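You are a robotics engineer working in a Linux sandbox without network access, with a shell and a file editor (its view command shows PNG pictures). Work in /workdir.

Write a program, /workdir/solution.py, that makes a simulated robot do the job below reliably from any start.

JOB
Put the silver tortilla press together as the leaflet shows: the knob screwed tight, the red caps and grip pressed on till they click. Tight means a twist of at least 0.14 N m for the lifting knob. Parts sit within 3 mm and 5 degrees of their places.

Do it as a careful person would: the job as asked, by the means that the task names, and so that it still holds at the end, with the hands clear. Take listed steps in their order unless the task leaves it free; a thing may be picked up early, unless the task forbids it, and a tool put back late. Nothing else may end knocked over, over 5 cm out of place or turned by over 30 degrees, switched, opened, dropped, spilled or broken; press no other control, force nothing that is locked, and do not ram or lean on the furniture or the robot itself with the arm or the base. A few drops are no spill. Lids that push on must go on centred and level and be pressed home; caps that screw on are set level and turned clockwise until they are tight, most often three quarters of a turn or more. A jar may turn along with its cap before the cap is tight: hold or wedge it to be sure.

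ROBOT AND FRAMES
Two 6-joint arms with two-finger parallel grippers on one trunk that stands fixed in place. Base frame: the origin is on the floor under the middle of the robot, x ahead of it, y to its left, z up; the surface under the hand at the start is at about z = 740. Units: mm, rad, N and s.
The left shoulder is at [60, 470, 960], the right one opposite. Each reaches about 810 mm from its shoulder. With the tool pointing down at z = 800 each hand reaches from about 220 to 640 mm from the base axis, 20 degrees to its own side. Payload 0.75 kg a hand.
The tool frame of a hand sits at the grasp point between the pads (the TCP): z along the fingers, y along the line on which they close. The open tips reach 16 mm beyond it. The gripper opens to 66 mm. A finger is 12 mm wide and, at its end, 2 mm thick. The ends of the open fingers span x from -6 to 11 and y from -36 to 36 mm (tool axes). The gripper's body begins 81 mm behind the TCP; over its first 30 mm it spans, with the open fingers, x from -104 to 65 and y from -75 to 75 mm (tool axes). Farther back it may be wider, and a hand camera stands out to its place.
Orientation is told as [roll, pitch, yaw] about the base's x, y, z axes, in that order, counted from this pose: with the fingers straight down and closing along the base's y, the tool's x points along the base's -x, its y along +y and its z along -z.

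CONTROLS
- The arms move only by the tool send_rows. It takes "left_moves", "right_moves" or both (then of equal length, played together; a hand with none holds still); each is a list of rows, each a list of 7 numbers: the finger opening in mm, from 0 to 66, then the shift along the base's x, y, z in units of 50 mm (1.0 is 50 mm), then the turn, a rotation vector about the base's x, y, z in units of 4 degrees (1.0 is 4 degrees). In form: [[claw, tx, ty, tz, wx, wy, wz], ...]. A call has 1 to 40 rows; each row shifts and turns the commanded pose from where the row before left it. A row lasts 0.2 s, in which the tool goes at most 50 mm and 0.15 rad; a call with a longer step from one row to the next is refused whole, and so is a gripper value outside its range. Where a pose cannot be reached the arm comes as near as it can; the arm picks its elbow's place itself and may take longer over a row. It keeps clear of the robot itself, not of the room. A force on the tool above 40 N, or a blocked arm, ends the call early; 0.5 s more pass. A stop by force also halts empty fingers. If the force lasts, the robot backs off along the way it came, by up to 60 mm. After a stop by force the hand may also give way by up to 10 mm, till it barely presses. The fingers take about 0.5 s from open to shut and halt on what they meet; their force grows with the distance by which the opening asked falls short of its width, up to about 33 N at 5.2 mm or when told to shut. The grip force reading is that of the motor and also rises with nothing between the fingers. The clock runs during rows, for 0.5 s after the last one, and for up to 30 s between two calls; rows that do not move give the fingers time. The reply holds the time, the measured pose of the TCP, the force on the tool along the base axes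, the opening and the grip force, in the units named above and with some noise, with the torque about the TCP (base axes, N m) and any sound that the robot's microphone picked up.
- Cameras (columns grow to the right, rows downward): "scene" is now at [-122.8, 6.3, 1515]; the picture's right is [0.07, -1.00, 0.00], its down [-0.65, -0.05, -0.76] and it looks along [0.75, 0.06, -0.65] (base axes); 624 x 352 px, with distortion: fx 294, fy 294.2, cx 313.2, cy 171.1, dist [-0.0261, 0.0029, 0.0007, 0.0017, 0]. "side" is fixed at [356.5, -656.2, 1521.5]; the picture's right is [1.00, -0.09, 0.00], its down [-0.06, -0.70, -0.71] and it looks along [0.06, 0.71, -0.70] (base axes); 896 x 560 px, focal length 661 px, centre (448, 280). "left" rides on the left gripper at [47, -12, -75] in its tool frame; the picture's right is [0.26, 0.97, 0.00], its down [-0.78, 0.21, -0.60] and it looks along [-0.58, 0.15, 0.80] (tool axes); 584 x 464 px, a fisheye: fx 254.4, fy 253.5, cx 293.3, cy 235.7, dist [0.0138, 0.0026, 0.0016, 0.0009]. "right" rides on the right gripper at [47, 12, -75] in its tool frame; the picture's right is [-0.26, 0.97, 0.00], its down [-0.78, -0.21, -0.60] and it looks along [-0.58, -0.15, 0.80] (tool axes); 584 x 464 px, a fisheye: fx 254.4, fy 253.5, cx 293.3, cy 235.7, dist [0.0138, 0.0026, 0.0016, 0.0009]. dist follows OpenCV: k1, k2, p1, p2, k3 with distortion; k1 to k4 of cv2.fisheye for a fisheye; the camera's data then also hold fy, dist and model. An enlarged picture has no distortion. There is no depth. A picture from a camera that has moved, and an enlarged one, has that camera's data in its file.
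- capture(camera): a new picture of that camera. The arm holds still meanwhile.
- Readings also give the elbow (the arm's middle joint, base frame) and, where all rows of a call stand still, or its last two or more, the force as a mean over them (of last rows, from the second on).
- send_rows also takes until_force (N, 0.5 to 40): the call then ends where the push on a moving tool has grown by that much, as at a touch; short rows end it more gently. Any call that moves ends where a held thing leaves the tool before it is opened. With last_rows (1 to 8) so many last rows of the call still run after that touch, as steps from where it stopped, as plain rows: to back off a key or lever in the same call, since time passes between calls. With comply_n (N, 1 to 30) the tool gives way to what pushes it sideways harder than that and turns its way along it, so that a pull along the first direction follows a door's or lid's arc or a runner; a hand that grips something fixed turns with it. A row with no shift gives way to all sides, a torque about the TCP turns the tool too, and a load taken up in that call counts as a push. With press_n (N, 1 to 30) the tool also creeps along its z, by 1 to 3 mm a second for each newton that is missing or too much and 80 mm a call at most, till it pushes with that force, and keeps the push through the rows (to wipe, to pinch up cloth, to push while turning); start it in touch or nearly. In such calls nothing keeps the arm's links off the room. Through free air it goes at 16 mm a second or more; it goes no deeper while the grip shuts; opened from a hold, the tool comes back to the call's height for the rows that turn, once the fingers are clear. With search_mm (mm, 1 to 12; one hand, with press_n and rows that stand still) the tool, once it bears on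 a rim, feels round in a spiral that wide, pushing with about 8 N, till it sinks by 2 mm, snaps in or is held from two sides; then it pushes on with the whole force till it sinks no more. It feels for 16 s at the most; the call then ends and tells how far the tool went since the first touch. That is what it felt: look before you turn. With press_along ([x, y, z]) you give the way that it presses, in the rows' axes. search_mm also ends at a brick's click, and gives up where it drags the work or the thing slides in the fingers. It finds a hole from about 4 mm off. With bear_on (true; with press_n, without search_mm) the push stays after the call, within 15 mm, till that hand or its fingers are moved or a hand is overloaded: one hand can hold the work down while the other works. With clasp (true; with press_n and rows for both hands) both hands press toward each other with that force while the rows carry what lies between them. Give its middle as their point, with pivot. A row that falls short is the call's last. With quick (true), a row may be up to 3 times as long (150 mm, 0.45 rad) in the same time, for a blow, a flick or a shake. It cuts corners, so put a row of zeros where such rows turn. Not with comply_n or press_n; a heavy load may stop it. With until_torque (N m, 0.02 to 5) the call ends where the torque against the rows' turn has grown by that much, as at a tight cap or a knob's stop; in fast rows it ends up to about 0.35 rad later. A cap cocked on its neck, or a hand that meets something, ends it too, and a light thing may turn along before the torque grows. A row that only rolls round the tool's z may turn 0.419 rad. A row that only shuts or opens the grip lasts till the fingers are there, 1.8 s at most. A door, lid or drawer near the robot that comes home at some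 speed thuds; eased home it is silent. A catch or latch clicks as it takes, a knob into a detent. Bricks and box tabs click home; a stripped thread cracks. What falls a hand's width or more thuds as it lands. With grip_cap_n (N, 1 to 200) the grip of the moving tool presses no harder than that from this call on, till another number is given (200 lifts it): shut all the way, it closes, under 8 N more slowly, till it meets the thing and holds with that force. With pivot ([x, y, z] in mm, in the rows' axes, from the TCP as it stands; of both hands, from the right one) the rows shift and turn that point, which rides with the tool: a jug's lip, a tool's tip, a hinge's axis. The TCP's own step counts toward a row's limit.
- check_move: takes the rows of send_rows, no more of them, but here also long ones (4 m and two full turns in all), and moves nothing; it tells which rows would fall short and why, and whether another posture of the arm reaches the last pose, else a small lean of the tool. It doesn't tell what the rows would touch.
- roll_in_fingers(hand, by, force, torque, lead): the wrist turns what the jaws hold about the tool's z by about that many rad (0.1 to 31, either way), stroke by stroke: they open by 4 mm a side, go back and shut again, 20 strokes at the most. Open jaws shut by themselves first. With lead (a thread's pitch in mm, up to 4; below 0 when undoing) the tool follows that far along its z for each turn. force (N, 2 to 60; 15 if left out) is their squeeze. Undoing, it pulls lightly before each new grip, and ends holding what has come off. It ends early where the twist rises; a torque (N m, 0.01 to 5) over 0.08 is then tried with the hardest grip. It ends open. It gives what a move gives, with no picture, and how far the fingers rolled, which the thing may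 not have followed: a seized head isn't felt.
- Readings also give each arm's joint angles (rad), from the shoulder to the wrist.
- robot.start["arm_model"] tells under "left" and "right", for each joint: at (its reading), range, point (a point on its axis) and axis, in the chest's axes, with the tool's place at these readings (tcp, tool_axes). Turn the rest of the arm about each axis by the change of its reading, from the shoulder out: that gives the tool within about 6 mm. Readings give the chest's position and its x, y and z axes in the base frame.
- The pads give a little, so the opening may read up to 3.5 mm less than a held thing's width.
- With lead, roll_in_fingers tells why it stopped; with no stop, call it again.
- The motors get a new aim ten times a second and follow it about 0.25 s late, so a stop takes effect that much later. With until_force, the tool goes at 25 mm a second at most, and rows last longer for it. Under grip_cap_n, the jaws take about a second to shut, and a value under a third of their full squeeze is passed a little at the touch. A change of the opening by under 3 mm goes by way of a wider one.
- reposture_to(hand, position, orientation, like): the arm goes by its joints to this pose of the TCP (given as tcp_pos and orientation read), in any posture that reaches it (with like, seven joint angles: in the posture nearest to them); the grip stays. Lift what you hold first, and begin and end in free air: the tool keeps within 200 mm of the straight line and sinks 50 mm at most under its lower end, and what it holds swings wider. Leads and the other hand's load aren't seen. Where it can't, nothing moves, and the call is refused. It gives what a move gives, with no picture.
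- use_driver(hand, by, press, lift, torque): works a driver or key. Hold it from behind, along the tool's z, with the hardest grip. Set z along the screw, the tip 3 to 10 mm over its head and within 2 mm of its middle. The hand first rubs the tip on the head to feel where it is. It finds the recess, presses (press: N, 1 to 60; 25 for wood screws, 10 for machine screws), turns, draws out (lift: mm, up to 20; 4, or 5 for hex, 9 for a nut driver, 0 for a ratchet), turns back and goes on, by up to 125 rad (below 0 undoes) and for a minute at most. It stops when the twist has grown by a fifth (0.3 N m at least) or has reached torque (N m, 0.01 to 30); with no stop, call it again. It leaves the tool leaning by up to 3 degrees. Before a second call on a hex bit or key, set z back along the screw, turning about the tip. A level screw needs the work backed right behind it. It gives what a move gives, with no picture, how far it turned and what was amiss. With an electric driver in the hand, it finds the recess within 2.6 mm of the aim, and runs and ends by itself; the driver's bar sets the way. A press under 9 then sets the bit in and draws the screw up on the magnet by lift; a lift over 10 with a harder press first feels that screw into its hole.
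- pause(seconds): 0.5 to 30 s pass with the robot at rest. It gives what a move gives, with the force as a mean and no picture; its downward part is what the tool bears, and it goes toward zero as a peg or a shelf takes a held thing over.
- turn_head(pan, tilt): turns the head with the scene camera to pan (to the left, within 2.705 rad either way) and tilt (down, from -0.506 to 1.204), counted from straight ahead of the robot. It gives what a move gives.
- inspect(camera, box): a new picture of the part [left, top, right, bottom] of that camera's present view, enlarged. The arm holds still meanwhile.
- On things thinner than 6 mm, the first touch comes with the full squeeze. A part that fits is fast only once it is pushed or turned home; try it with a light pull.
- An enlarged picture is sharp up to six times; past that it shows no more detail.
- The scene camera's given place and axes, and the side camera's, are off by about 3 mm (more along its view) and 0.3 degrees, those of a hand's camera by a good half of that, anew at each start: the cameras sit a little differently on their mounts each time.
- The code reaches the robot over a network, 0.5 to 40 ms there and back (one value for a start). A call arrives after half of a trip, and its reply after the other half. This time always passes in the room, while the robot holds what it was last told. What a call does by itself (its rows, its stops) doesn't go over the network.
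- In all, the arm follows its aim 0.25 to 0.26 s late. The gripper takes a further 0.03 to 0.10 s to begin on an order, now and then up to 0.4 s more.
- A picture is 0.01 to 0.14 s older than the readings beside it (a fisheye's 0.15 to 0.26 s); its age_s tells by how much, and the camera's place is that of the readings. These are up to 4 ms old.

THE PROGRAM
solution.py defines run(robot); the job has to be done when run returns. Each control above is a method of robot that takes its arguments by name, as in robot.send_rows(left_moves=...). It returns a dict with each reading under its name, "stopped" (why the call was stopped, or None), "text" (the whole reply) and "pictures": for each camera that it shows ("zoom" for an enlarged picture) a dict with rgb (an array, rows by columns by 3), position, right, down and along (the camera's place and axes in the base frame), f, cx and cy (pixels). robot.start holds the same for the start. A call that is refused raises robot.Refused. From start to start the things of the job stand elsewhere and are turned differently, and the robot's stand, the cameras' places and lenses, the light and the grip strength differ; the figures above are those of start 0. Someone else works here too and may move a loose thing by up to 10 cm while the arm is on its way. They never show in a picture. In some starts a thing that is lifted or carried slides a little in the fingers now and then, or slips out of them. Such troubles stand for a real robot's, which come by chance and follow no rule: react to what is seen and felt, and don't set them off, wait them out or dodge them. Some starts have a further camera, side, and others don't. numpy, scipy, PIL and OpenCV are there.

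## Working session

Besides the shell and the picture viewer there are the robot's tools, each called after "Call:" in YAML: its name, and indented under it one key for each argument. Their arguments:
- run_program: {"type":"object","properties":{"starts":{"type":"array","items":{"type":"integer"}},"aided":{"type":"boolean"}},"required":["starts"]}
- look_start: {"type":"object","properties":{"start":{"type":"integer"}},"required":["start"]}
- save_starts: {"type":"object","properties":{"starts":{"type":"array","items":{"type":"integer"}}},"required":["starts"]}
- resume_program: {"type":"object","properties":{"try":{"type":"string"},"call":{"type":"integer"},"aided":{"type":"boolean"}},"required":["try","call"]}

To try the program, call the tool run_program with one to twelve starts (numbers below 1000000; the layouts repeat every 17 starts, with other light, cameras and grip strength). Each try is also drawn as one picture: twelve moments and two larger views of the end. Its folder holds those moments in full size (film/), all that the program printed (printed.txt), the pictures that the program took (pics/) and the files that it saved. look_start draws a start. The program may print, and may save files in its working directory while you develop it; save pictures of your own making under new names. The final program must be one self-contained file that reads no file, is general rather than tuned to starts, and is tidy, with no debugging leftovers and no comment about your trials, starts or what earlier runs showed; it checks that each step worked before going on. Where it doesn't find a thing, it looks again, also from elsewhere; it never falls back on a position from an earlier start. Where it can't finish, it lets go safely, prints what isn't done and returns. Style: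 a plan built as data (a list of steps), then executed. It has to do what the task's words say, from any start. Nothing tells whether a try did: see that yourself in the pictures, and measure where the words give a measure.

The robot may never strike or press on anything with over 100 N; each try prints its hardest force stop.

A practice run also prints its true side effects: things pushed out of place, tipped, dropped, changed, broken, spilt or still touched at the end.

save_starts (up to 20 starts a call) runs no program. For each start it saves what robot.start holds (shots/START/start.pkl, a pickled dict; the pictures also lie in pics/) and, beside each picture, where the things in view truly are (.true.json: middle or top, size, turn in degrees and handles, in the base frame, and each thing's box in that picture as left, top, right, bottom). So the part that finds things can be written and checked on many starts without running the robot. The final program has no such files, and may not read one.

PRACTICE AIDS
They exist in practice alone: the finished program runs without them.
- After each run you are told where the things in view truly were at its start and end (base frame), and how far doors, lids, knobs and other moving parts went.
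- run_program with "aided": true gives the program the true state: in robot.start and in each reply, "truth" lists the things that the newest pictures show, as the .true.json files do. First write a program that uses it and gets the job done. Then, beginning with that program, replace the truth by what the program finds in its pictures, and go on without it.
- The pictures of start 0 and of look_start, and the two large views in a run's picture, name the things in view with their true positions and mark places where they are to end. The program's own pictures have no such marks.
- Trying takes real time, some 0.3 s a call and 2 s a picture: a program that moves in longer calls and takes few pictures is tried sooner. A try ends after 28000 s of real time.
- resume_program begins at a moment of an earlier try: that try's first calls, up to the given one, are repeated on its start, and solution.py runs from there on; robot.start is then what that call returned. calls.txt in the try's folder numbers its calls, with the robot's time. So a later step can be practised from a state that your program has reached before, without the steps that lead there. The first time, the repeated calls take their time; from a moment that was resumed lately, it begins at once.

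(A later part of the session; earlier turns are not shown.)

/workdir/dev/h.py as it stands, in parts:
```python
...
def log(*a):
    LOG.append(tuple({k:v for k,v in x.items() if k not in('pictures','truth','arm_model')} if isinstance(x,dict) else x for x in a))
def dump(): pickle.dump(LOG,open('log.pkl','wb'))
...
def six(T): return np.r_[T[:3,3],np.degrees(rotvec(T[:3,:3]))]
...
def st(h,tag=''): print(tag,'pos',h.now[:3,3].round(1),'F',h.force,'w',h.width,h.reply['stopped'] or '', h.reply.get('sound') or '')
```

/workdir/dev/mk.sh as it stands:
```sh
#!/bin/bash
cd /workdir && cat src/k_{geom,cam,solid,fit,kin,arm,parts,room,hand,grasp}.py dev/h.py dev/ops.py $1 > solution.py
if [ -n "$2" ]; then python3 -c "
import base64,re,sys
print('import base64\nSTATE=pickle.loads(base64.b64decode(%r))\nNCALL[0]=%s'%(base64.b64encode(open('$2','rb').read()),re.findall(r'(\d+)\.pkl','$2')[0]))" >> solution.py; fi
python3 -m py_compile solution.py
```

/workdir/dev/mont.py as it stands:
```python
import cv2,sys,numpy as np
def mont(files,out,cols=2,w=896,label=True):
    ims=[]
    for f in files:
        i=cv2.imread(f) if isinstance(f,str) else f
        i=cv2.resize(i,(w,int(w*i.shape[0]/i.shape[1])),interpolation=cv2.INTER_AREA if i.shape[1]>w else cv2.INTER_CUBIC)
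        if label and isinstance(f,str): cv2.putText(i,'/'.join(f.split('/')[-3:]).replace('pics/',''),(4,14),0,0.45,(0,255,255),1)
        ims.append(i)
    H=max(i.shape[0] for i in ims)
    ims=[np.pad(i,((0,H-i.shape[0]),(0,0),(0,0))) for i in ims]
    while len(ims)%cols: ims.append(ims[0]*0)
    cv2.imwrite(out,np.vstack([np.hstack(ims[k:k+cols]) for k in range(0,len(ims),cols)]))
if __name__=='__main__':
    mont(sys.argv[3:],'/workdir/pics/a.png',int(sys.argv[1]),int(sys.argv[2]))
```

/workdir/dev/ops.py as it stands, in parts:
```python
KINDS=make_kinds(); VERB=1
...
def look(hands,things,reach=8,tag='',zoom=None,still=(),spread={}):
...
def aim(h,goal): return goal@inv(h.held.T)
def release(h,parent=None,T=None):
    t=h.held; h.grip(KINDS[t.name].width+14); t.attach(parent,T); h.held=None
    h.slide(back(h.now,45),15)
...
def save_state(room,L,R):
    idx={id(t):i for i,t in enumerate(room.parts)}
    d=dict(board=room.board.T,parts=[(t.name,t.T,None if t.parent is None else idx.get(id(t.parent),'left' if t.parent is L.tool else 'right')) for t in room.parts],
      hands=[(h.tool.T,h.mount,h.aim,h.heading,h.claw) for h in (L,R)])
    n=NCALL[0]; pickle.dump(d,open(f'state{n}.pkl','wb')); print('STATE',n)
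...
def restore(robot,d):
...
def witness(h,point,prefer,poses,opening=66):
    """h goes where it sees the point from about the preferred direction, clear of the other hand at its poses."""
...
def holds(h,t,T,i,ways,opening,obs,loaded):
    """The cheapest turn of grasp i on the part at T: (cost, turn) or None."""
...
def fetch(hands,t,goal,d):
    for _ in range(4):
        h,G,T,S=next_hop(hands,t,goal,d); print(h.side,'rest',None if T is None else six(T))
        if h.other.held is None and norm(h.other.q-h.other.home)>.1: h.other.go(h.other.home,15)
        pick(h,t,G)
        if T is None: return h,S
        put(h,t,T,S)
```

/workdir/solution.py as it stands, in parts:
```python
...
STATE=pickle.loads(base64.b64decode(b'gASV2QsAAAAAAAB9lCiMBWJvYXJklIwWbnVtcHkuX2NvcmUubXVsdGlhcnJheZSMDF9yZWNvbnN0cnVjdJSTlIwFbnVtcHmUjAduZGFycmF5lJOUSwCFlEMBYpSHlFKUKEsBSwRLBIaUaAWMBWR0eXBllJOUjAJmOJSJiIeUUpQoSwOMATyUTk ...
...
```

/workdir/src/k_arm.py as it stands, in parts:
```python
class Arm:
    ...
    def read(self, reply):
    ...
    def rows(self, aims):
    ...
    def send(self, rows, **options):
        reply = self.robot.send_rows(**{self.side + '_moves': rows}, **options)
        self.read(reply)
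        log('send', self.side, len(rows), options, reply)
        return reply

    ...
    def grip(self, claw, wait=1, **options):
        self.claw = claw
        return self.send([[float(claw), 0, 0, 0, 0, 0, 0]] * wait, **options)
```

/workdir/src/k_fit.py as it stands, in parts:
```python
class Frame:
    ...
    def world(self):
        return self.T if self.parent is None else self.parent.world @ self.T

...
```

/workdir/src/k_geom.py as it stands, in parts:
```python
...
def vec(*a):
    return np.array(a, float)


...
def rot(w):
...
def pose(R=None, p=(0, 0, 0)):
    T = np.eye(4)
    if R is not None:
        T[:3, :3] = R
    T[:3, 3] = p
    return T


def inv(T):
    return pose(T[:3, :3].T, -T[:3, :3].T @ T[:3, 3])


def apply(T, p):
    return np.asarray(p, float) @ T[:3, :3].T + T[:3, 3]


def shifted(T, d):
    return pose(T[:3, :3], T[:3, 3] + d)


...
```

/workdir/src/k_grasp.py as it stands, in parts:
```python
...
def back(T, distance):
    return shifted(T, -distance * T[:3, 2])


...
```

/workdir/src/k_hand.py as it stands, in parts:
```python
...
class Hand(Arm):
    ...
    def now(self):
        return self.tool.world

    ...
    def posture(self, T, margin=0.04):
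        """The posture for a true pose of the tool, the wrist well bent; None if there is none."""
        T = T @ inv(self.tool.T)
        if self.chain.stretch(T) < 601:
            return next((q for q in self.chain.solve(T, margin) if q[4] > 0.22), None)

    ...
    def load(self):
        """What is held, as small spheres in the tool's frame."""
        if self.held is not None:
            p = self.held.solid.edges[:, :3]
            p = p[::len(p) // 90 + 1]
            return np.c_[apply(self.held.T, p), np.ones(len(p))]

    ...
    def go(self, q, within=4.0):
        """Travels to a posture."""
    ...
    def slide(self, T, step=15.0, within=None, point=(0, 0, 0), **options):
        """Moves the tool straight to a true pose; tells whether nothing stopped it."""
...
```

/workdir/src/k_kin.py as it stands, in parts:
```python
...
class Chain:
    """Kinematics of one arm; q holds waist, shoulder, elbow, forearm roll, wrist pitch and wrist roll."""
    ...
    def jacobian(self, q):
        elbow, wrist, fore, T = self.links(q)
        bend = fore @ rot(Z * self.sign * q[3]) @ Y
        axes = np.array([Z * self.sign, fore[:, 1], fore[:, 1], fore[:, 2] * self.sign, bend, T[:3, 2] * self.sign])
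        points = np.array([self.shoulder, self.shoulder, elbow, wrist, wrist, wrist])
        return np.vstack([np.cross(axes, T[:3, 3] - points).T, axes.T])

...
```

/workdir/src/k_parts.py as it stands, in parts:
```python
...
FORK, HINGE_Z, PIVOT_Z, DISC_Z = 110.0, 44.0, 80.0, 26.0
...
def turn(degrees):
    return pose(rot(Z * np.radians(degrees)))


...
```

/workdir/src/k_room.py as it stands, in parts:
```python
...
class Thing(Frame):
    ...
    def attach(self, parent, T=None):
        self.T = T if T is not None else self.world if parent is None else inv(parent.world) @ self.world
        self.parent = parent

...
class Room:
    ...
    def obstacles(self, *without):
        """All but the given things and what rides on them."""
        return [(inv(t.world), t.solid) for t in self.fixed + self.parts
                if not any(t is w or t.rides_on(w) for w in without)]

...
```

Call:
resume_program:
  try: "022_start0"
  call: 160

```text
start 0: the program ran to its end; ended at 234 s after 49 calls; force stops 0; side effects: tp pin0 is still touched; picture: runs/023_start0/film.png
truly, at the start (base frame, mm): press base middle [558.0, 137.0, 798.0], turned -74.0 degrees; lower press plate middle [668.0, 466.0, 766.0], turned -115.0 degrees; upper press plate middle [588.0, -105.0, 772.0], turned -90.0 degrees; press lever middle [497.0, 376.0, 770.0], turned -180.0 degrees; pivot pin middle [447.0, -240.0, 792.0], turned -90.0 degrees; pivot pin middle [507.0, -240.0, 792.0], turned -90.0 degrees; pin cap middle [356.0, -176.0, 749.0], turned 55.0 degrees; pin cap middle [457.0, -153.0, 761.0], turned -89.0 degrees; lever grip middle [430.0, 387.0, 791.0], turned -92.0 degrees; lifting knob middle [679.0, -291.0, 753.0], turned 86.0 degrees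; red salsa jar middle [452.0, -385.0, 776.0], turned -100.0 degrees; green salsa jar middle [472.0, -475.0, 776.0], turned -98.0 degrees; blue parts board middle [572.0, 110.0, 768.0], turned -90.0 degrees
truly, at the end (base frame, mm): press base middle [342.0, 31.0, 793.0], turned -89.0 degrees; lower press plate middle [343.0, 30.0, 786.0], turned 91.0 degrees; upper press plate middle [363.0, 31.0, 800.0], turned -89.0 degrees; press lever middle [496.0, 375.0, 770.0], turned 180.0 degrees; pivot pin middle [450.0, 102.0, 800.0], turned 3.0 degrees; pivot pin middle [504.0, -241.0, 792.0], turned -90.0 degrees; pin cap middle [356.0, -176.0, 749.0], turned 55.0 degrees; pin cap middle [287.0, -303.0, 749.0], turned 119.0 degrees; lever grip middle [429.0, 387.0, 791.0], turned -93.0 degrees; lifting knob middle [679.0, -291.0, 753.0], turned 86.0 degrees; blue parts board middle [570.0, 109.0, 768.0], turned -90.0 degrees; red salsa jar middle [452.0, -385.0, 776.0], turned -100.0 degrees; green salsa jar middle [472.0, -475.0, 776.0], turned -98.0 degrees; brown carton left wall middle [297.0, -665.0, 748.0], turned to 2.0 degrees (shut 90.0, open 0.0); brown carton left bottom flap middle [212.0, -665.0, 748.0], turned to 0.0 degrees (shut 90.0, open 0.0); masa flour box middle [492.0, -580.0, 777.0], turned -7.0 degrees
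truly, parts that move: brown carton left wall turns from 90 (shut) to 0 (open) degrees: 2 at the start, 2 to 2 on the way, 2 at the end; brown carton left bottom flap turns from 90 (shut) to 0 (open) degrees: 0 at the start, 0 to 0 on the way, 0 at the end; brown carton left top flap turns from 90 (shut) to 0 (open) degrees: 0 at the start, 0 to 0 on the way, 0 at the end
pin picks [('r', 0), ('r', 1), ('r', 2), ('r', 3), ('r', 4), ('r', 5), ('r', 6), ('r', 7), ('r', 8), ('r', 9), ('r', 10)] goals [('l', 3), ('l', 4), ('l', 5), ('l', 6), ('l', 7), ('l', 8), ('l', 9), ('l', 10), ('l', 11), ('l', 12), ('l', 13), ('l', 14)]
right rest [270.   220.   750.91  69.28  69.28 -69.28]
0 pre 0.05 pin 0.05 [ 1.1 -2.5  0. ][ 0.5 -0.8  0.6]
1 near 0.19 pin 0.19 [ 2.3 -0.3  0.1][ 0.3 -0.5 -0. ]
shut pos [ 453.4 -231.7  831.1] F [11.8  8.6  0.5] w 20.6  
2 held 0.60 pin 0.60 [-2.1 -0.9 -2.3][0.6 3.7 1. ]
put pos [270.8 144.1 758.6] F [-3.6 -7.6  5.5] w 20.6  
3 put 0.62 pin 0.62 [ 0.6  4.7 -2.6][-8.2  4.1 -2.6]
pin picks [('l', 9), ('l', 10), ('l', 11), ('l', 12), ('l', 13), ('l', 14), ('l', 15), ('l', 16), ('l', 17), ('r', 8), ('r', 10)] goals [('l', 3), ('l', 4), ('l', 5), ('l', 6), ('l', 7), ('l', 8), ('l', 9), ('l', 10), ('l', 11), ('l', 12), ('l', 13), ('l', 14)]
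left rest None
4 pre 0.67 pin 0.67 [-6.3 -3.5 -0.2][-0.2  0.  -0.6]
5 near 0.69 pin 0.69 [0.4 0.1 0.5][ 0.3 -0.  -1.3]
shut pos [262.1 152.8 763.1] F [-2.3  4.1  3. ] w 20.6  
6 held 0.85 pin 0.85 [-0.4  0.7 -0.9][ 0.  -1.1  0.2]
7 over 0.76/0.58/0.63/0.43 pin 0.76 [ 0.   1.1 -0.2][ 0. -0. -0.] | base 0.58 [ 0.6 -0.3  0.1][ 0.1 -0.3 -1.1]
[ 4.3  4.6 81.2 -1.2 -0.3  1.7]
8 near 0.76/0.60/0.71/0.36 pin 0.76 [-0.2 -0.2  0.2][-0. -0.  0.] | base 0.60 [ 0.1 -0.1  0.1][ 0.   0.1 -0.1]
[ 0.1  0.1 64.7 -0.5  0.2 -0.6]
[  0.   0.   0.   0.   0. 165.]
STATE 209
```

```bash
cd /workdir && python3 dev/mont.py 3 584 runs/023_start0/o00{0,1,2,3,5,8}.jpg
```

```text
(no output)
```

View /workdir/pics/a.png

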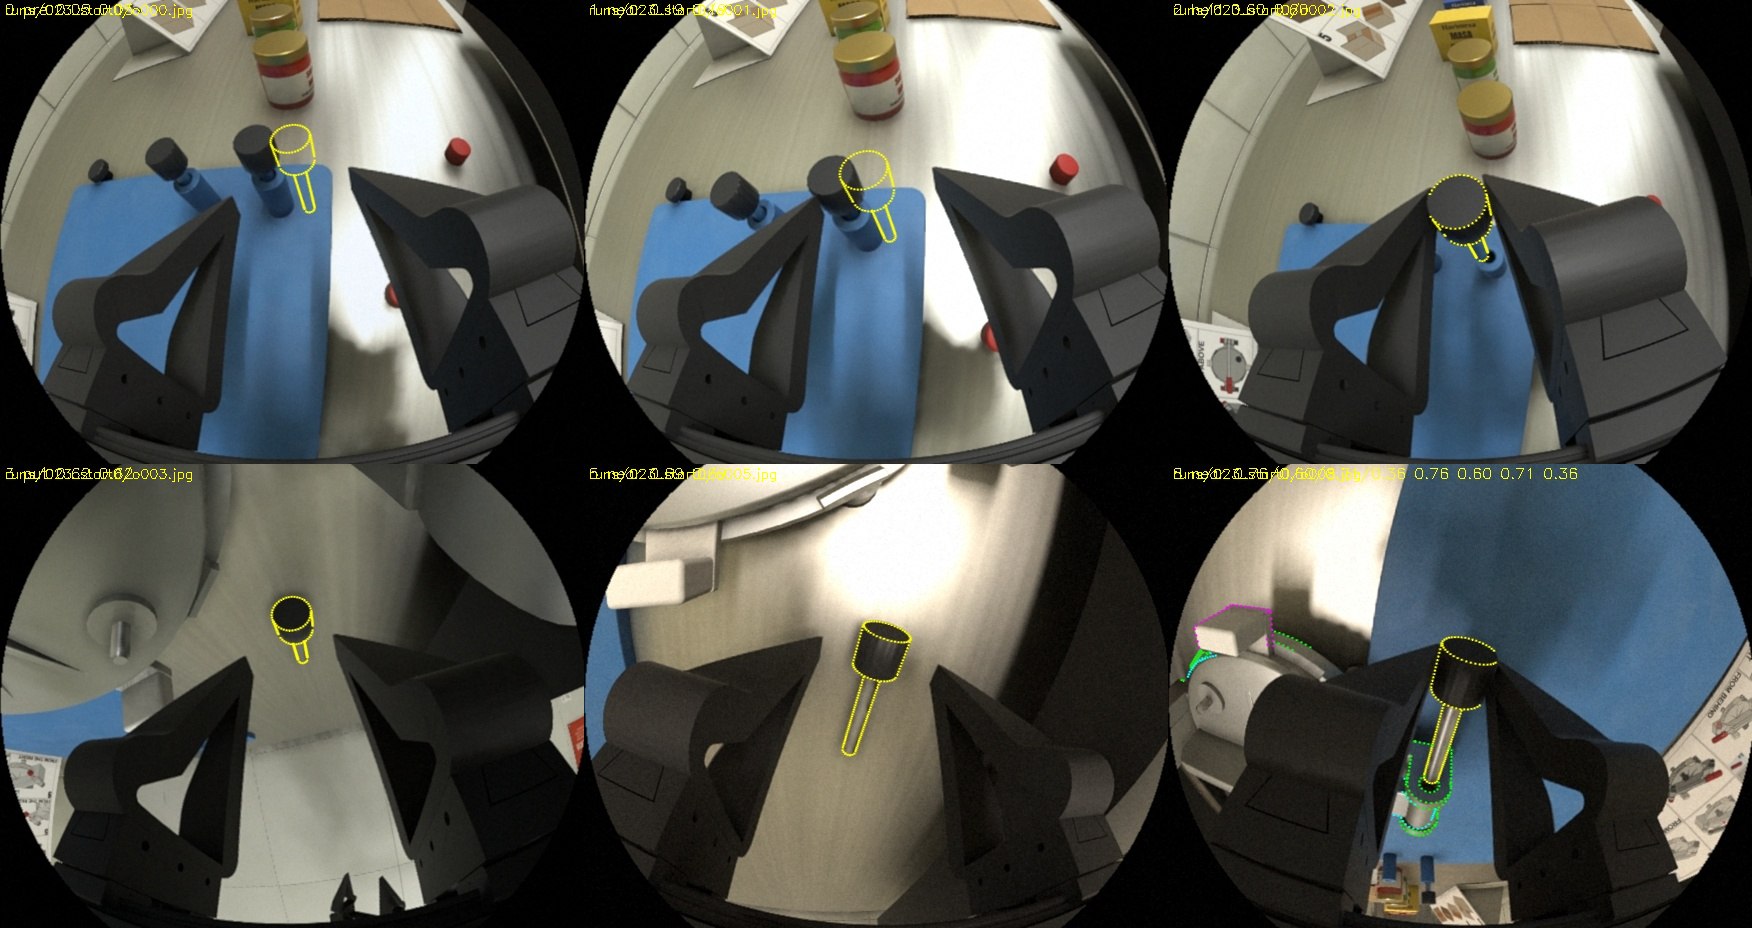

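```bash
cd /workdir && cat >> dev/ops.py <<'E'
def axle(base,low=True): return base.world@pose(rot(Y*-np.pi/2),(0,FORK,HINGE_Z) if low else (0,-FORK,PIVOT_Z))
def said(h): return [x[:260] for x in h.reply['text'].split('\n') if not x.startswith(('left_','right_','chest','head pan','clock')) and 'allow a turn' not in x]
E
cat > dev/e17.py <<'E'
def main(robot):
    room,L,R,P=restore(robot,STATE); base=P['base'][0]; t=P['pin'][0]; h=L; S=turn(165); up=P['upper'][0]
    goal=lambda d: axle(base)@pose(None,(0,0,24.2-60+d))
    e=lambda: six(inv(goal(0)@S)@t.world).round(1)
    witness(R,apply(base.world,(0,110,50)),vec(0.5,-0.6,1),[aim(h,goal(d)@S) for d in(0,65)])
    look([L,R],[t,base,up],20,'w',still=P['lower']); print(e(),six(up.T))
    h.slide(aim(h,goal(63)@S),5,within=0.8,point=t.T[:3,3])
    for d in(54,44,30,15,5,-3,-10):
        h.slide(aim(h,goal(d)@S),2.5,touching=True); print(d,e(),h.force,said(h))
        look([L,R],[t,base,up],4,'in',still=P['lower']); print('   ',e())
    print(six(up.T))
    release(h,base); look([L,R],[t,base,up],12,'after',spread={t:(3,.03)}); print(e())
    save_state(room,L,R)
E
dev/mk.sh dev/e17.py runs/023_start0/state209.pkl
```

```text
(no output)
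```

Call:
resume_program:
  try: "023_start0"
  call: 209

```text
start 0: the program ran to its end; ended at 269 s after 43 calls; force stops 0; side effects: none; picture: runs/024_start0/film.png
truly, at the start (base frame, mm): press base middle [558.0, 137.0, 798.0], turned -74.0 degrees; lower press plate middle [668.0, 466.0, 766.0], turned -115.0 degrees; upper press plate middle [588.0, -105.0, 772.0], turned -90.0 degrees; press lever middle [497.0, 376.0, 770.0], turned -180.0 degrees; pivot pin middle [447.0, -240.0, 792.0], turned -90.0 degrees; pivot pin middle [507.0, -240.0, 792.0], turned -90.0 degrees; pin cap middle [356.0, -176.0, 749.0], turned 55.0 degrees; pin cap middle [457.0, -153.0, 761.0], turned -89.0 degrees; lever grip middle [430.0, 387.0, 791.0], turned -92.0 degrees; lifting knob middle [679.0, -291.0, 753.0], turned 86.0 degrees; red salsa jar middle [452.0, -385.0, 776.0], turned -100.0 degrees; green salsa jar middle [472.0, -475.0, 776.0], turned -98.0 degrees; blue parts board middle [572.0, 110.0, 768.0], turned -90.0 degrees
truly, at the end (base frame, mm): press base middle [343.0, 31.0, 793.0], turned -90.0 degrees; lower press plate middle [345.0, 31.0, 786.0], turned 89.0 degrees; upper press plate middle [364.0, 31.0, 800.0], turned -91.0 degrees; press lever middle [496.0, 375.0, 770.0], turned 180.0 degrees; pivot pin middle [453.0, 35.0, 801.0], turned -5.0 degrees; pivot pin middle [504.0, -241.0, 792.0], turned -90.0 degrees; pin cap middle [356.0, -176.0, 749.0], turned 55.0 degrees; pin cap middle [287.0, -303.0, 749.0], turned 119.0 degrees; lever grip middle [429.0, 387.0, 791.0], turned -93.0 degrees; lifting knob middle [679.0, -291.0, 753.0], turned 86.0 degrees; blue parts board middle [570.0, 109.0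, 768.0], turned -90.0 degrees; red salsa jar middle [452.0, -385.0, 776.0], turned -100.0 degrees; press leaflet middle [861.0, 98.0, 873.0], turned -88.0 degrees; green salsa jar middle [472.0, -475.0, 776.0], turned -98.0 degrees
truly, parts that move: brown carton left wall turns from 90 (shut) to 0 (open) degrees: 2 at the start, 2 to 2 on the way, 2 at the end; brown carton left bottom flap turns from 90 (shut) to 0 (open) degrees: 0 at the start, 0 to 0 on the way, 0 at the end; brown carton left top flap turns from 90 (shut) to 0 (open) degrees: 0 at the start, 0 to 0 on the way, 0 at the end
witness 0.94 [ 0.39 -0.54  0.75] 201.632506968812
1 w 0.72/0.61/0.62/0.62/0.49/0.58/0.65/0.66 pin 0.62 [ 0.3  0.1 -0.2][ 0.   0.1 -0.1] | base 0.59 [-0.9 -0.  -0. ][-0.1 -0.1  0.1] | upper 0.65 [-0.3  2.9 -0.4][ 0.1  0.4 -0.4]
[ 0.3 -1.2 64.8 -0.4 -0.  -0.5] [-0.19  0.44 31.83  0.29  0.22 -0.39]
54 [-1.8 -0.6 55.6  0.  -0.3  0.2] [-5.   5.7  0.2] []
3 in 0.74/0.62/0.64/0.63/0.45/0.57/0.66/0.69 pin 0.61 [-0.4 -0.1 -0.1][-0.  -0.1 -0. ] | base 0.59 [-0.1 -0.1  0.1][ 0.1 -0.1 -0. ] | upper 0.66 [0.1 0.5 0.2][ 0.1  0.2 -0.1]
    [-1.7 -0.5 54.4 -0.2  0.1  0.2]
44 [-1.1 -0.9 44.9  0.1 -0.2  0. ] [-5.4  5.8 -1. ] []
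5 in 0.70/0.60/0.62/0.55/0.51/0.58/0.65/0.68 pin 0.62 [ 0.4 -0.1 -0.3][-0.  -0.6  0.3] | base 0.59 [-0.1 -0.  -0. ][ 0. -0. -0.] | upper 0.65 [ 0.1 -0.1  0. ][ 0.  0. -0.]
    [-2.  -0.9 45.   0.3  0.5  0. ]
30 [-1.4 -1.  30.5  0.   0.2 -0.2] [-5.6  6.1  0.7] []
7 in 0.66/0.62/0.56/0.46/0.39/0.56/0.66/0.67 pin 0.55 [ 0.1 -0.2 -0.7][-0.   0.5 -0.2] | base 0.58 [0.  0.1 0.1][-0.  -0.   0.1] | upper 0.64 [-0.1 -0.1  0. ][ 0.   0.1 -0.2]
    [-1.1 -0.9 30.1  0.  -0.3 -0.3]
15 [-0.4 -0.9 16.6  0.2 -0.6  0.2] [-8.6 11.7  1.1] []
9 in 0.56/0.63/0.54/0.43/0.44/0.55/0.66/0.63 pin 0.53 [0.2 0.3 0.2][ 0.  -0.8  0.3] | base 0.58 [ 0.1 -0.2  0.1][ 0.1 -0.1 -0.1] | upper 0.64 [-0.  -0.1 -0.1][ 0.  -0.1  0. ]
    [-1.9 -0.8 15.6  0.1  0.8  0.2]
5 [-1.2 -0.4  4.3  0.4  0.4 -0.1] [-7.3  7.7  0.5] []
11 in 0.64/0.60/0.51/0.37/0.32/0.60/0.64/0.60 pin 0.53 [-0.3  0.2 -0.2][-0.   2.6  0.4] | base 0.61 [0.  0.1 0. ][ 0.  -0.   0.1] | upper 0.62 [-0.1 -0.1 -0. ][-0.   0.1  0. ]
    [ 2.5  1.1  3.4  1.7 -2.4  0. ]
-3 [ 2.1  0.2 -0.5  0.6 -0.8  0.2] [ 2.8 -2.5  2.1] []
13 in 0.65/0.64/0.50/0.35/0.37/0.59/0.63/0.60 pin 0.56 [ 0.6 -0.6 -0.7][-0.1 -3.  -0.2] | base 0.61 [-0.  -0.1  0. ][-0.  0.  0.] | upper 0.61 [ 0. -0. -0.][-0.   0.2  0.1]
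    [-2.4 -1.   0.4 -0.5  2.3  0.1]
-10 [ 1.5 -1.4 -1.9  1.3 -0.9  0.7] [-14.6  21.4   6.7] []
15 in 0.54/0.57/0.52/0.40/0.33/0.59/0.64/0.61 pin 0.48 [ 0.6  0.3 -2.5][-0.1 -0.3  0.5] | base 0.58 [ 1.2  0.1 -0.1][ 0.2  0.  -1.4] | upper 0.61 [-0.3 -0.2 -0.1][-0.1  0.2  0.2]
    [-1.6 -1.3  0.5  0.4 -0.8  0.8]
[-0.39  0.42 31.91  0.35  0.88 -0.41]
17 after 0.33/0.57/0.60/0.45/0.58/0.64 pin 0.39 [1.4 0.3 5.6][-0.3 -0.1 -0. ] | base 0.58 [-0.1  0.1  0.1][-0.1 -0.1 -0.1] | upper 0.63 [ 0.1 -0.  -0.2][-0.  -0.3 -0. ]
[-1.8 -0.6 -1.7 -0.8 -0.2 -0.1]
STATE 252
```

```bash
cd /workdir && python3 - <<'E'
import cv2,numpy as np,glob
fs=sorted(glob.glob('runs/024_start0/pics/*_right.png')); print(fs[-3:])
a=cv2.imread(fs[-1]); b=cv2.imread('runs/024_start0/o017.jpg'); c=cv2.imread('runs/024_start0/o016.jpg')
f=lambda i:cv2.resize(i[100:280,200:400],None,fx=2.8,fy=2.8,interpolation=cv2.INTER_CUBIC)[:464]
cv2.imwrite('pics/a.png',np.hstack([f(a),f(b),c]))
E
python3 - <<'E'
import pickle
L=pickle.load(open('/workdir/runs/024_start0/log.pkl','rb'))
print(set(k for l in L if l[0]=='send' for k in l[4]))
E
```

```text
['runs/024_start0/pics/280_right.png', 'runs/024_start0/pics/285_right.png', 'runs/024_start0/pics/290_right.png']
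{'right_tcp_pos', 'left_orientation', 'text', "left joints allow a turn about the tool's z of", 'right_gripper_force', 'left_gripper_force', 'chest axes', 'right_mean force', 'right_wrist_torque', 'right_joint angles', 'left_wrist_torque', 'right_gripper_width', "right joints allow a turn about the tool's z of", 'left_mean force', 'left_contact_force', 'left_joint angles', 'left_elbow', 'head pan, tilt', 'left_tcp_pos', 'right_elbow', 'right_orientation', 'stopped', 'left_gripper_width', 'clock', 'chest position', 'right_contact_force'}
```

View /workdir/pics/a.png

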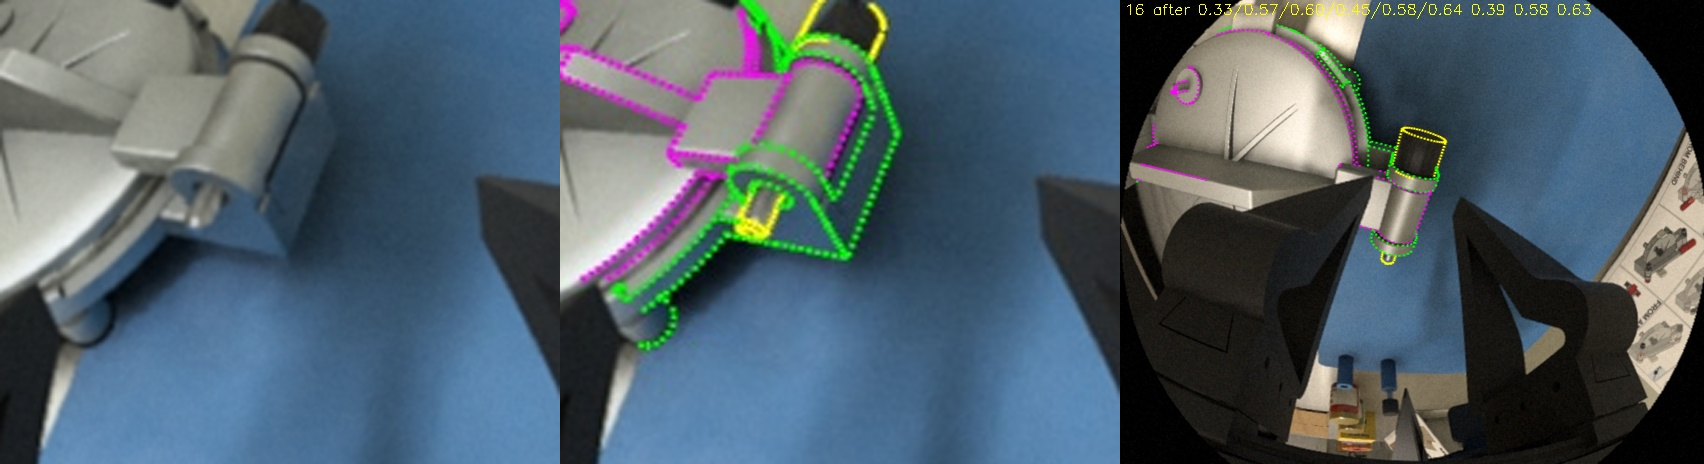

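```bash
cd /workdir && cat > dev/e18.py <<'E'
def main(robot):
    room,L,R,P=restore(robot,STATE); base=P['base'][0]; pin=P['pin'][0]; up=P['upper'][0]; R.tool.T=np.eye(4)
    pin.attach(base,inv(base.world)@axle(base)@pose(None,(0,0,24.2-60)))
    t=max(P['cap'],key=lambda t:t.world[1,3])
    goal=lambda d: axle(base)@pose(rot(X*np.pi),(0,0,-24.5-d))
    h,S=fetch([L,R],t,goal(0),goal(0)[:3,2]*25)
    e=lambda: six(inv(goal(0)@S)@t.world).round(1)
    h.go(h.posture(aim(h,goal(28)@S)))
    witness(L,apply(base.world,(0,110,50)),vec(0.5,0.3,1),[aim(h,goal(d)@S) for d in(0,30)])
    look([L,R],[t,base],25,'over',still=P['lower']+P['upper']+[pin]); print(e())
    h.slide(aim(h,goal(16)@S),5,within=0.8,point=t.T[:3,3]); look([L,R],[t,base],3,'near',still=P['lower']+P['upper']+[pin]); print(e())
    print(six(S)); save_state(room,L,R)
    h.slide(aim(h,goal(14)@S),5,within=0.8,point=t.T[:3,3])
    for d in(8,4,0,-4,-8):
        h.slide(aim(h,goal(d)@S),2,touching=True); print(d,e(),h.force,said(h))
        look([L,R],[t,base,pin],4,'in',still=P['lower']+[up],spread={pin:(.3,.3,4,.01,.01,.01)}); print('   ',e())
E
sed -i "s/    tag+=' '+'\/'.join.*/    tag+=' '+'\/'.join(f'{m.hits\/(m.count+3)*10:.0f}' for m in ms)/" dev/ops.py
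sed -i "s/    print(t.name,'picks',.*/    print(t.name,'picks',''.join(h.side[0] for h,i in picks),'goals',' '.join(h.side[0]+str(i) for h,i in value))/" dev/ops.py
dev/mk.sh dev/e18.py runs/024_start0/state252.pkl
```

```text
(no output)
```

Call:
resume_program:
  try: "024_start0"
  call: 252

```text
start 0: the program ran to its end; ended at 325 s after 51 calls; force stops 0; side effects: tp cap0 is still touched; picture: runs/025_start0/film.png
truly, at the start (base frame, mm): press base middle [558.0, 137.0, 798.0], turned -74.0 degrees; lower press plate middle [668.0, 466.0, 766.0], turned -115.0 degrees; upper press plate middle [588.0, -105.0, 772.0], turned -90.0 degrees; press lever middle [497.0, 376.0, 770.0], turned -180.0 degrees; pivot pin middle [447.0, -240.0, 792.0], turned -90.0 degrees; pivot pin middle [507.0, -240.0, 792.0], turned -90.0 degrees; pin cap middle [356.0, -176.0, 749.0], turned 55.0 degrees; pin cap middle [457.0, -153.0, 761.0], turned -89.0 degrees; lever grip middle [430.0, 387.0, 791.0], turned -92.0 degrees; lifting knob middle [679.0, -291.0, 753.0], turned 86.0 degrees; red salsa jar middle [452.0, -385.0, 776.0], turned -100.0 degrees; green salsa jar middle [472.0, -475.0, 776.0], turned -98.0 degrees; blue parts board middle [572.0, 110.0, 768.0], turned -90.0 degrees
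truly, at the end (base frame, mm): press base middle [344.0, 32.0, 793.0], turned -90.0 degrees; lower press plate middle [345.0, 32.0, 786.0], turned 90.0 degrees; upper press plate middle [364.0, 32.0, 800.0], turned -90.0 degrees; press lever middle [496.0, 375.0, 770.0], turned 180.0 degrees; pivot pin middle [454.0, 46.0, 800.0], turned -2.0 degrees; pivot pin middle [504.0, -241.0, 792.0], turned -90.0 degrees; pin cap middle [456.0, -2.0, 799.0], turned -157.0 degrees; pin cap middle [287.0, -303.0, 749.0], turned 119.0 degrees; lever grip middle [429.0, 387.0, 791.0], turned -93.0 degrees; lifting knob middle [679.0, -291.0, 753.0], turned 86.0 degrees; blue parts board middle [570.0, 109.0, 768.0], turned -90.0 degrees; red salsa jar middle [452.0, -385.0, 776.0], turned -100.0 degrees; press leaflet middle [861.0, 98.0, 873.0], turned -88.0 degrees
truly, parts that move: brown carton left wall turns from 90 (shut) to 0 (open) degrees: 2 at the start, 2 to 2 on the way, 2 at the end; brown carton left bottom flap turns from 90 (shut) to 0 (open) degrees: 0 at the start, 0 to 0 on the way, 0 at the end
cap picks llrrrrrrrrr goals l15 l16 l17 l18 r2 r4 r5 r6 r7 r8 r9 r10 r11 r12 r13 r14
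right rest None
0 pre 9 cap 0.86 [ 3.   0.9 -0.1][-1.  -0.1 -7.6]
1 near 8 cap 0.84 [-1.3 -0.4 -0.9][-0.1 -0.   0. ]
shut pos [ 362.  -171.3  759.2] F [-1.7 -1.   1.8] w 20.6  
2 held 9 cap 0.88 [ 0.9 -0.6 -1. ][-0.1  1.6 -0. ]
witness 0.52 [0.24 0.37 0.9 ] 157.5411054735945
4 over 7/6/6/7/4/7/5/4/6/0 cap 0.70 [-0.9 -0.6  2.2][0.4 3.2 0.1] | base 0.55 [-0.8  0.9 -0.2][-0.2  0.1  1.1]
[ 1.8 -8.6 28.1 -2.   0.2  0.4]
6 near 6/6/6/7/4/6/5/5/6 cap 0.60 [0.3 0.1 0.1][0.2 1.9 0.2] | base 0.56 [0.4 0.  0.1][ 0.  -0.1  0.2]
[-0.1  1.3 16.6 -0.5  2.  -0.3]
[0. 0. 0. 0. 0. 0.]
STATE 282
8 [ 0.8  1.4  8.7  0.1 -0.  -0.3] [-4.3 -4.   2.1] []
8 in 5/6/4/6/7/5/5/5/6 cap 0.50 [-0.1 -0.  -0. ][-0.5 -2.8 -0.2] | base 0.53 [ 0.1 -0.  -0.1][-0.1  0.1 -0. ] | pin 0.40 [-0.  -0.  -0.6][ 0.2  0.  -0. ]
    [ 1.8  1.7  7.7 -0.  -3.  -0.1]
4 [-2.4  1.9  5.2  0.2 -0.1 -0.7] [-0.4 -0.9 -2.9] []
10 in 6/6/4/6/7/4/5/5/7 cap 0.53 [-0.1 -0.  -0.5][0.1 0.4 0.1] | base 0.56 [ 0.2 -0.1  0.1][ 0.  -0.1 -0.1] | pin 0.44 [-0.   0.  -0.6][-0.1 -0.1  0. ]
    [-2.1  2.4  4.4  0.5  0.5 -0.8]
0 [ 0.8  0.6  0.5  0.2  0.1 -0.4] [-2.6 -4.4  1.9] []
12 in 7/5/4/6/7/7/5/6/6 cap 0.68 [ 0.8  0.3 -0.4][ 0.1 -0.6  0.1] | base 0.54 [-0.1 -0.1 -0.1][-0.   0.1 -0.1] | pin 0.37 [-0. -0.  0.][ 0. -0. -0.]
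    [ 0.8  0.5  0.6 -0.  -0.5 -0.3]
-4 [-0.5 -0.9  0.3 -0.1  0.4 -0.5] [-6.8 -9.5  4.9] []
14 in 6/5/4/7/7/4/5/5/7 cap 0.53 [-0.1 -0.  -0.1][-0.3  1.3 -0.2] | base 0.54 [0.1 0.2 0. ][-0. -0.  0.] | pin 0.37 [-0.  -0.   0.5][ 0.1 -0.  -0. ]
    [-0.8 -0.9  0.6  0.5  1.6 -0.4]
-8 [-2.1 -2.5 -0.7  0.1  0.8 -0.4] [ -7.7 -12.8   4.7] []
16 in 6/5/4/6/7/5/5/5/6 cap 0.54 [ 0.1  0.2 -0.2][-0.2 -1.2 -0.1] | base 0.53 [0.2 0.6 0. ][-0.1  0.   0.6] | pin 0.38 [ 0.  -0.  -0.9][0. 0. 0.]
    [-1.8 -2.4  0.7 -0.6 -0.7 -0.3]
```

```bash
cd /workdir && cat >> dev/ops.py <<'E'
def both_rows(L,R,dl,dr,n,**o):
    r=L.robot.send_rows(left_moves=[[float(L.claw),*(dl/n/50).tolist(),0,0,0]]*n+[[float(L.claw),0,0,0,0,0,0]],right_moves=[[float(R.claw),*(dr/n/50).tolist(),0,0,0]]*n+[[float(R.claw),0,0,0,0,0,0]],**o)
    L.read(r); R.read(r); return r
def take(h,t,G):
    k=KINDS[t.name]; h.claw=k.width+16
    h.go(h.posture(back(t.world@G,40))); look([h,h.other],[t.parent],15,'pre',still=[t])
    h.slide(back(t.world@G,18),within=1); h.slide(t.world@G,10,within=0.8); h.grip(0)
E
cat > dev/e19.py <<'E'
def main(robot):
    room,L,R,P=restore(robot,STATE); base=P['base'][0]; pin=P['pin'][0]; up=P['upper'][0]; h=R; t=R.held
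    goal=lambda d: axle(base)@pose(rot(X*np.pi),(0,0,-24.5-d)); S=np.eye(4)
    e=lambda: six(inv(goal(0)@S)@t.world).round(1)
    obs=room.obstacles(L.tool,R.tool,pin)
    c=[(v[0],i,v[1]) for i in range(21) if (v:=holds(L,pin,pin.world,i,[],38,obs,False))]; _,i,S2=min(c,key=lambda x:x[0]); print(i)
    take(L,pin,S2@KINDS['pin'].grasps[i]); st(L,'holds')
    look([L,R],[t,base],3,'near',still=P['lower']+P['upper']+[pin]); print(e())
    save_state(room,L,R)
    h.slide(aim(h,goal(14)@S),5,within=0.8,point=t.T[:3,3])
    h.slide(aim(h,goal(5)@S),2,touching=True); print(e(),h.force,said(h))
    a=goal(0)[:3,2]; l0=L.now[:3,3]
    for k in range(12):
        r=both_rows(L,R,a*2.5,-a*2.5,2); print(k,e()[:3],'L',round((L.now[:3,3]-l0)@a,1),'F',round(L.force@a,1),round(R.force@a,1),r['stopped'] or '',said(h))
        if r['stopped'] or 'click' in r['text']: break
    look([L,R],[t,base],4,'in',still=P['lower']+[up]); print('   ',e())
E
dev/mk.sh dev/e19.py runs/025_start0/state282.pkl
```

```text
(no output)
```

Call:
resume_program:
  try: "025_start0"
  call: 282

```text
start 0: the program ran to its end; ended at 340 s after 31 calls; force stops 0; side effects: tp base is still touched; tp pin0 is still touched; tp cap0 is still touched; picture: runs/026_start0/film.png
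truly, at the start (base frame, mm): press base middle [558.0, 137.0, 798.0], turned -74.0 degrees; lower press plate middle [668.0, 466.0, 766.0], turned -115.0 degrees; upper press plate middle [588.0, -105.0, 772.0], turned -90.0 degrees; press lever middle [497.0, 376.0, 770.0], turned -180.0 degrees; pivot pin middle [447.0, -240.0, 792.0], turned -90.0 degrees; pivot pin middle [507.0, -240.0, 792.0], turned -90.0 degrees; pin cap middle [356.0, -176.0, 749.0], turned 55.0 degrees; pin cap middle [457.0, -153.0, 761.0], turned -89.0 degrees; lever grip middle [430.0, 387.0, 791.0], turned -92.0 degrees; lifting knob middle [679.0, -291.0, 753.0], turned 86.0 degrees; red salsa jar middle [452.0, -385.0, 776.0], turned -100.0 degrees; green salsa jar middle [472.0, -475.0, 776.0], turned -98.0 degrees; blue parts board middle [572.0, 110.0, 768.0], turned -90.0 degrees
truly, at the end (base frame, mm): press base middle [350.0, 31.0, 801.0], turned -90.0 degrees; lower press plate middle [350.0, 31.0, 794.0], turned 90.0 degrees; upper press plate middle [371.0, 31.0, 805.0], turned -91.0 degrees; press lever middle [497.0, 375.0, 770.0], turned 180.0 degrees; pivot pin middle [461.0, 34.0, 794.0], turned 1.0 degrees; pivot pin middle [504.0, -241.0, 792.0], turned -90.0 degrees; pin cap middle [460.0, -3.0, 794.0], turned -179.0 degrees; pin cap middle [287.0, -303.0, 749.0], turned 119.0 degrees; lever grip middle [430.0, 387.0, 791.0], turned -93.0 degrees; lifting knob middle [679.0, -291.0, 753.0], turned 86.0 degrees; blue parts board middle [570.0, 109.0, 768.0], turned -90.0 degrees; red salsa jar middle [452.0, -385.0, 776.0], turned -100.0 degrees; press leaflet middle [861.0, 98.0, 873.0], turned -88.0 degrees
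14
1 pre 6/5/6 base 0.61 [ 0.1 -1.3 -0. ][-0.4 -0.1 -0.9]
holds pos [446.   61.9 808.2] F [ 2.8 -3.   5.1] w 20.6  
3 near 6/6/3/4/6/5/6/4/6 cap 0.57 [-0.1 -0.3 -0. ][ 0.5 -0.7  0.2] | base 0.61 [-0.  -0.4  0.3][0.3 0.2 0. ]
[-1.3  0.8 12.4 -0.4  1.4 -0.7]
STATE 296
[-0.   0.4  6.7  0.3  0.1 -0.3] [-4.1 -4.8  1.5] []
0 [-1.   0.   4.3] L 0.1 F -8.3 4.6  []
1 [-1.2  0.2  2.6] L 0.3 F -9.5 4.3  []
2 [-1.4  0.1  0.7] L 0.5 F -14.0 4.2  []
3 [-1.8 -0.6 -1.8] L 0.9 F -17.4 4.5  []
4 [-2. -1. -2.] L 1.0 F -19.2 12.4  []
5 [-2.1 -1.5 -2. ] L 0.8 F -21.5 14.0  []
6 [-2.7 -3.2 -3.1] L 1.8 F -22.2 17.2  ['heard: snap']
7 [-4.2 -4.2 -3.2] L 2.6 F -25.4 21.4  []
8 [-5.6 -5.6 -3.5] L 2.7 F -25.0 24.8  []
9 [-6.6 -6.5 -3.7] L 2.8 F -27.4 26.6  []
10 [-7.4 -7.1 -4.5] L 3.0 F -31.6 28.2  []
11 [-8.6 -8.  -4.9] L 3.0 F -34.4 32.4  []
5 in 7/5/3/4/6/5/6/7 cap 0.63 [ 0.7  0.3 -1.9][-0.2  0.7 -0.1] | base 0.49 [ 5.1 -0.9  0. ][-0.3  3.   1. ]
    [-0.7 -1.5 -2.8 -1.   0.6  6. ]
```

```bash
cd /workdir
cat > dev/e20.py <<'E'
def main(robot):
    room,L,R,P=restore(robot,STATE); out=[]
    rng=np.random.default_rng(1); R.slide(shifted(R.now,vec(0,-40,0)),10)
    h=L; a0=h.aim.copy()
    for j,amp in ((0,.008),(1,.03),(2,.016),(3,.03),(4,.03),(5,.05)):
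        for s in(1,-1,0):
            a=a0.copy(); a[j]+=s*amp; h.send(h.rows([a])); h.aim=a; r=robot.pause(seconds=0.6); h.read(r)
            out.append((a,h.q.copy(),h.force,h.torque))
    pickle.dump(out,open('out.pkl','wb'))
E
dev/mk.sh dev/e20.py runs/026_start0/state296.pkl; python3 - <<'E'
import os; os.environ['MODS']='k_geom k_kin'
exec(open('/workdir/dev/lib.py').read())
np.set_printoptions(precision=2,suppress=True,linewidth=200)
L=pickle.load(open('/workdir/runs/022_start0/log.pkl','rb'))
for run in('019','022','023','025'):
    L=pickle.load(open(f'/workdir/runs/{run}_start0/log.pkl','rb')); D=[]
    for a,b in zip(L,L[1:]):
        if a[0]=='send' and b[0]=='follow':
            s=a[1]; r=a[4]; q=b[4]; tau=Chain(s).jacobian(q).T@np.r_[np.array(r[s+'_contact_force'])/1e3,r[s+'_wrist_torque']]
            D.append(np.r_[tau*b[8]])
    print(run,np.median(D,0),np.std(D,0))
E
```

```text
019 [-0.06 -0.24 -1.3   0.03  0.03 -0.  ] [0.5  1.53 0.94 0.28 0.96 0.04]
022 [-0.14  0.07 -1.39  0.26  0.59  0.  ] [0.57 3.02 1.13 0.36 0.89 0.03]
023 [-0.28 -0.25 -1.18 -0.05  0.   -0.01] [0.49 0.59 0.6  0.17 0.93 0.03]
025 [-0.   -0.36 -1.12  0.   -0.01 -0.01] [0.47 0.56 0.75 0.19 1.04 0.03]
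```

Call:
resume_program:
  try: "026_start0"
  call: 296

```text
start 0: the program ran to its end; ended at 358 s after 37 calls; force stops 0; side effects: tp pin0 is still touched; tp cap0 is still touched; picture: runs/027_start0/film.png
truly, at the start (base frame, mm): press base middle [558.0, 137.0, 798.0], turned -74.0 degrees; lower press plate middle [668.0, 466.0, 766.0], turned -115.0 degrees; upper press plate middle [588.0, -105.0, 772.0], turned -90.0 degrees; press lever middle [497.0, 376.0, 770.0], turned -180.0 degrees; pivot pin middle [447.0, -240.0, 792.0], turned -90.0 degrees; pivot pin middle [507.0, -240.0, 792.0], turned -90.0 degrees; pin cap middle [356.0, -176.0, 749.0], turned 55.0 degrees; pin cap middle [457.0, -153.0, 761.0], turned -89.0 degrees; lever grip middle [430.0, 387.0, 791.0], turned -92.0 degrees; lifting knob middle [679.0, -291.0, 753.0], turned 86.0 degrees; red salsa jar middle [452.0, -385.0, 776.0], turned -100.0 degrees; green salsa jar middle [472.0, -475.0, 776.0], turned -98.0 degrees; blue parts board middle [572.0, 110.0, 768.0], turned -90.0 degrees
truly, at the end (base frame, mm): press base middle [343.0, 31.0, 793.0], turned -91.0 degrees; lower press plate middle [344.0, 31.0, 786.0], turned 89.0 degrees; upper press plate middle [363.0, 31.0, 800.0], turned -91.0 degrees; press lever middle [496.0, 375.0, 770.0], turned 180.0 degrees; pivot pin middle [453.0, 34.0, 801.0], turned -5.0 degrees; pivot pin middle [504.0, -241.0, 792.0], turned -90.0 degrees; pin cap middle [451.0, -58.0, 807.0], turned -153.0 degrees; pin cap middle [287.0, -303.0, 749.0], turned 119.0 degrees; lever grip middle [429.0, 387.0, 791.0], turned -93.0 degrees; lifting knob middle [679.0, -291.0, 753.0], turned 86.0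 degrees; blue parts board middle [570.0, 109.0, 768.0], turned -90.0 degrees; red salsa jar middle [452.0, -385.0, 776.0], turned -100.0 degrees; press leaflet middle [861.0, 98.0, 873.0], turned -88.0 degrees; green salsa jar middle [472.0, -475.0, 776.0], turned -98.0 degrees
```

```bash
cd /workdir && python3 - <<'E'
import os; os.environ['MODS']='k_geom k_kin'
exec(open('/workdir/dev/lib.py').read())
np.set_printoptions(precision=2,suppress=True,linewidth=200)
o=pickle.load(open('runs/027_start0/out.pkl','rb')); c=Chain('left'); E=[];Tq=[]
for a,q,F,M in o:
    J=c.jacobian(q); tau=J[:3].T@F/1e3+J[3:].T@M; E.append(a-q); Tq.append(tau)
E=np.array(E);Tq=np.array(Tq)
for j in range(6):
    p=np.polyfit(E[:,j],Tq[:,j],1); print(j,p.round(2),'res',np.std(Tq[:,j]-np.polyval(p,E[:,j])).round(2),(E[3*j:3*j+3,j]*1e3),Tq[3*j:3*j+3,j])
L=pickle.load(open('/workdir/runs/026_start0/log.pkl','rb'))
E
grep -a -m2 -i heard runs/026_start0/calls.txt
```

```text
0 [-153.09   -0.18] res 0.34 [ 6.72 -9.28 -1.28] [-1.51  0.67 -0.14]
1 [-139.03   -0.35] res 1.56 [ 47.5 -12.5  17.5] [-6.85  1.26 -3.52]
2 [-208.49   -1.37] res 1.76 [  8.5 -10.5   1.5] [-6.04 -0.2  -3.86]
3 [-44.41  -0.05] res 0.2 [10.5 -7.5  1.5] [-0.63  0.43 -0.1 ]
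4 [-105.01   -0.13] res 0.62 [ 19. -25.   3.] [-2.41  1.8  -0.49]
5 [-11.2   -0.02] res 0.04 [ 23. -21.  -1.] [-0.3   0.21 -0.03]
```

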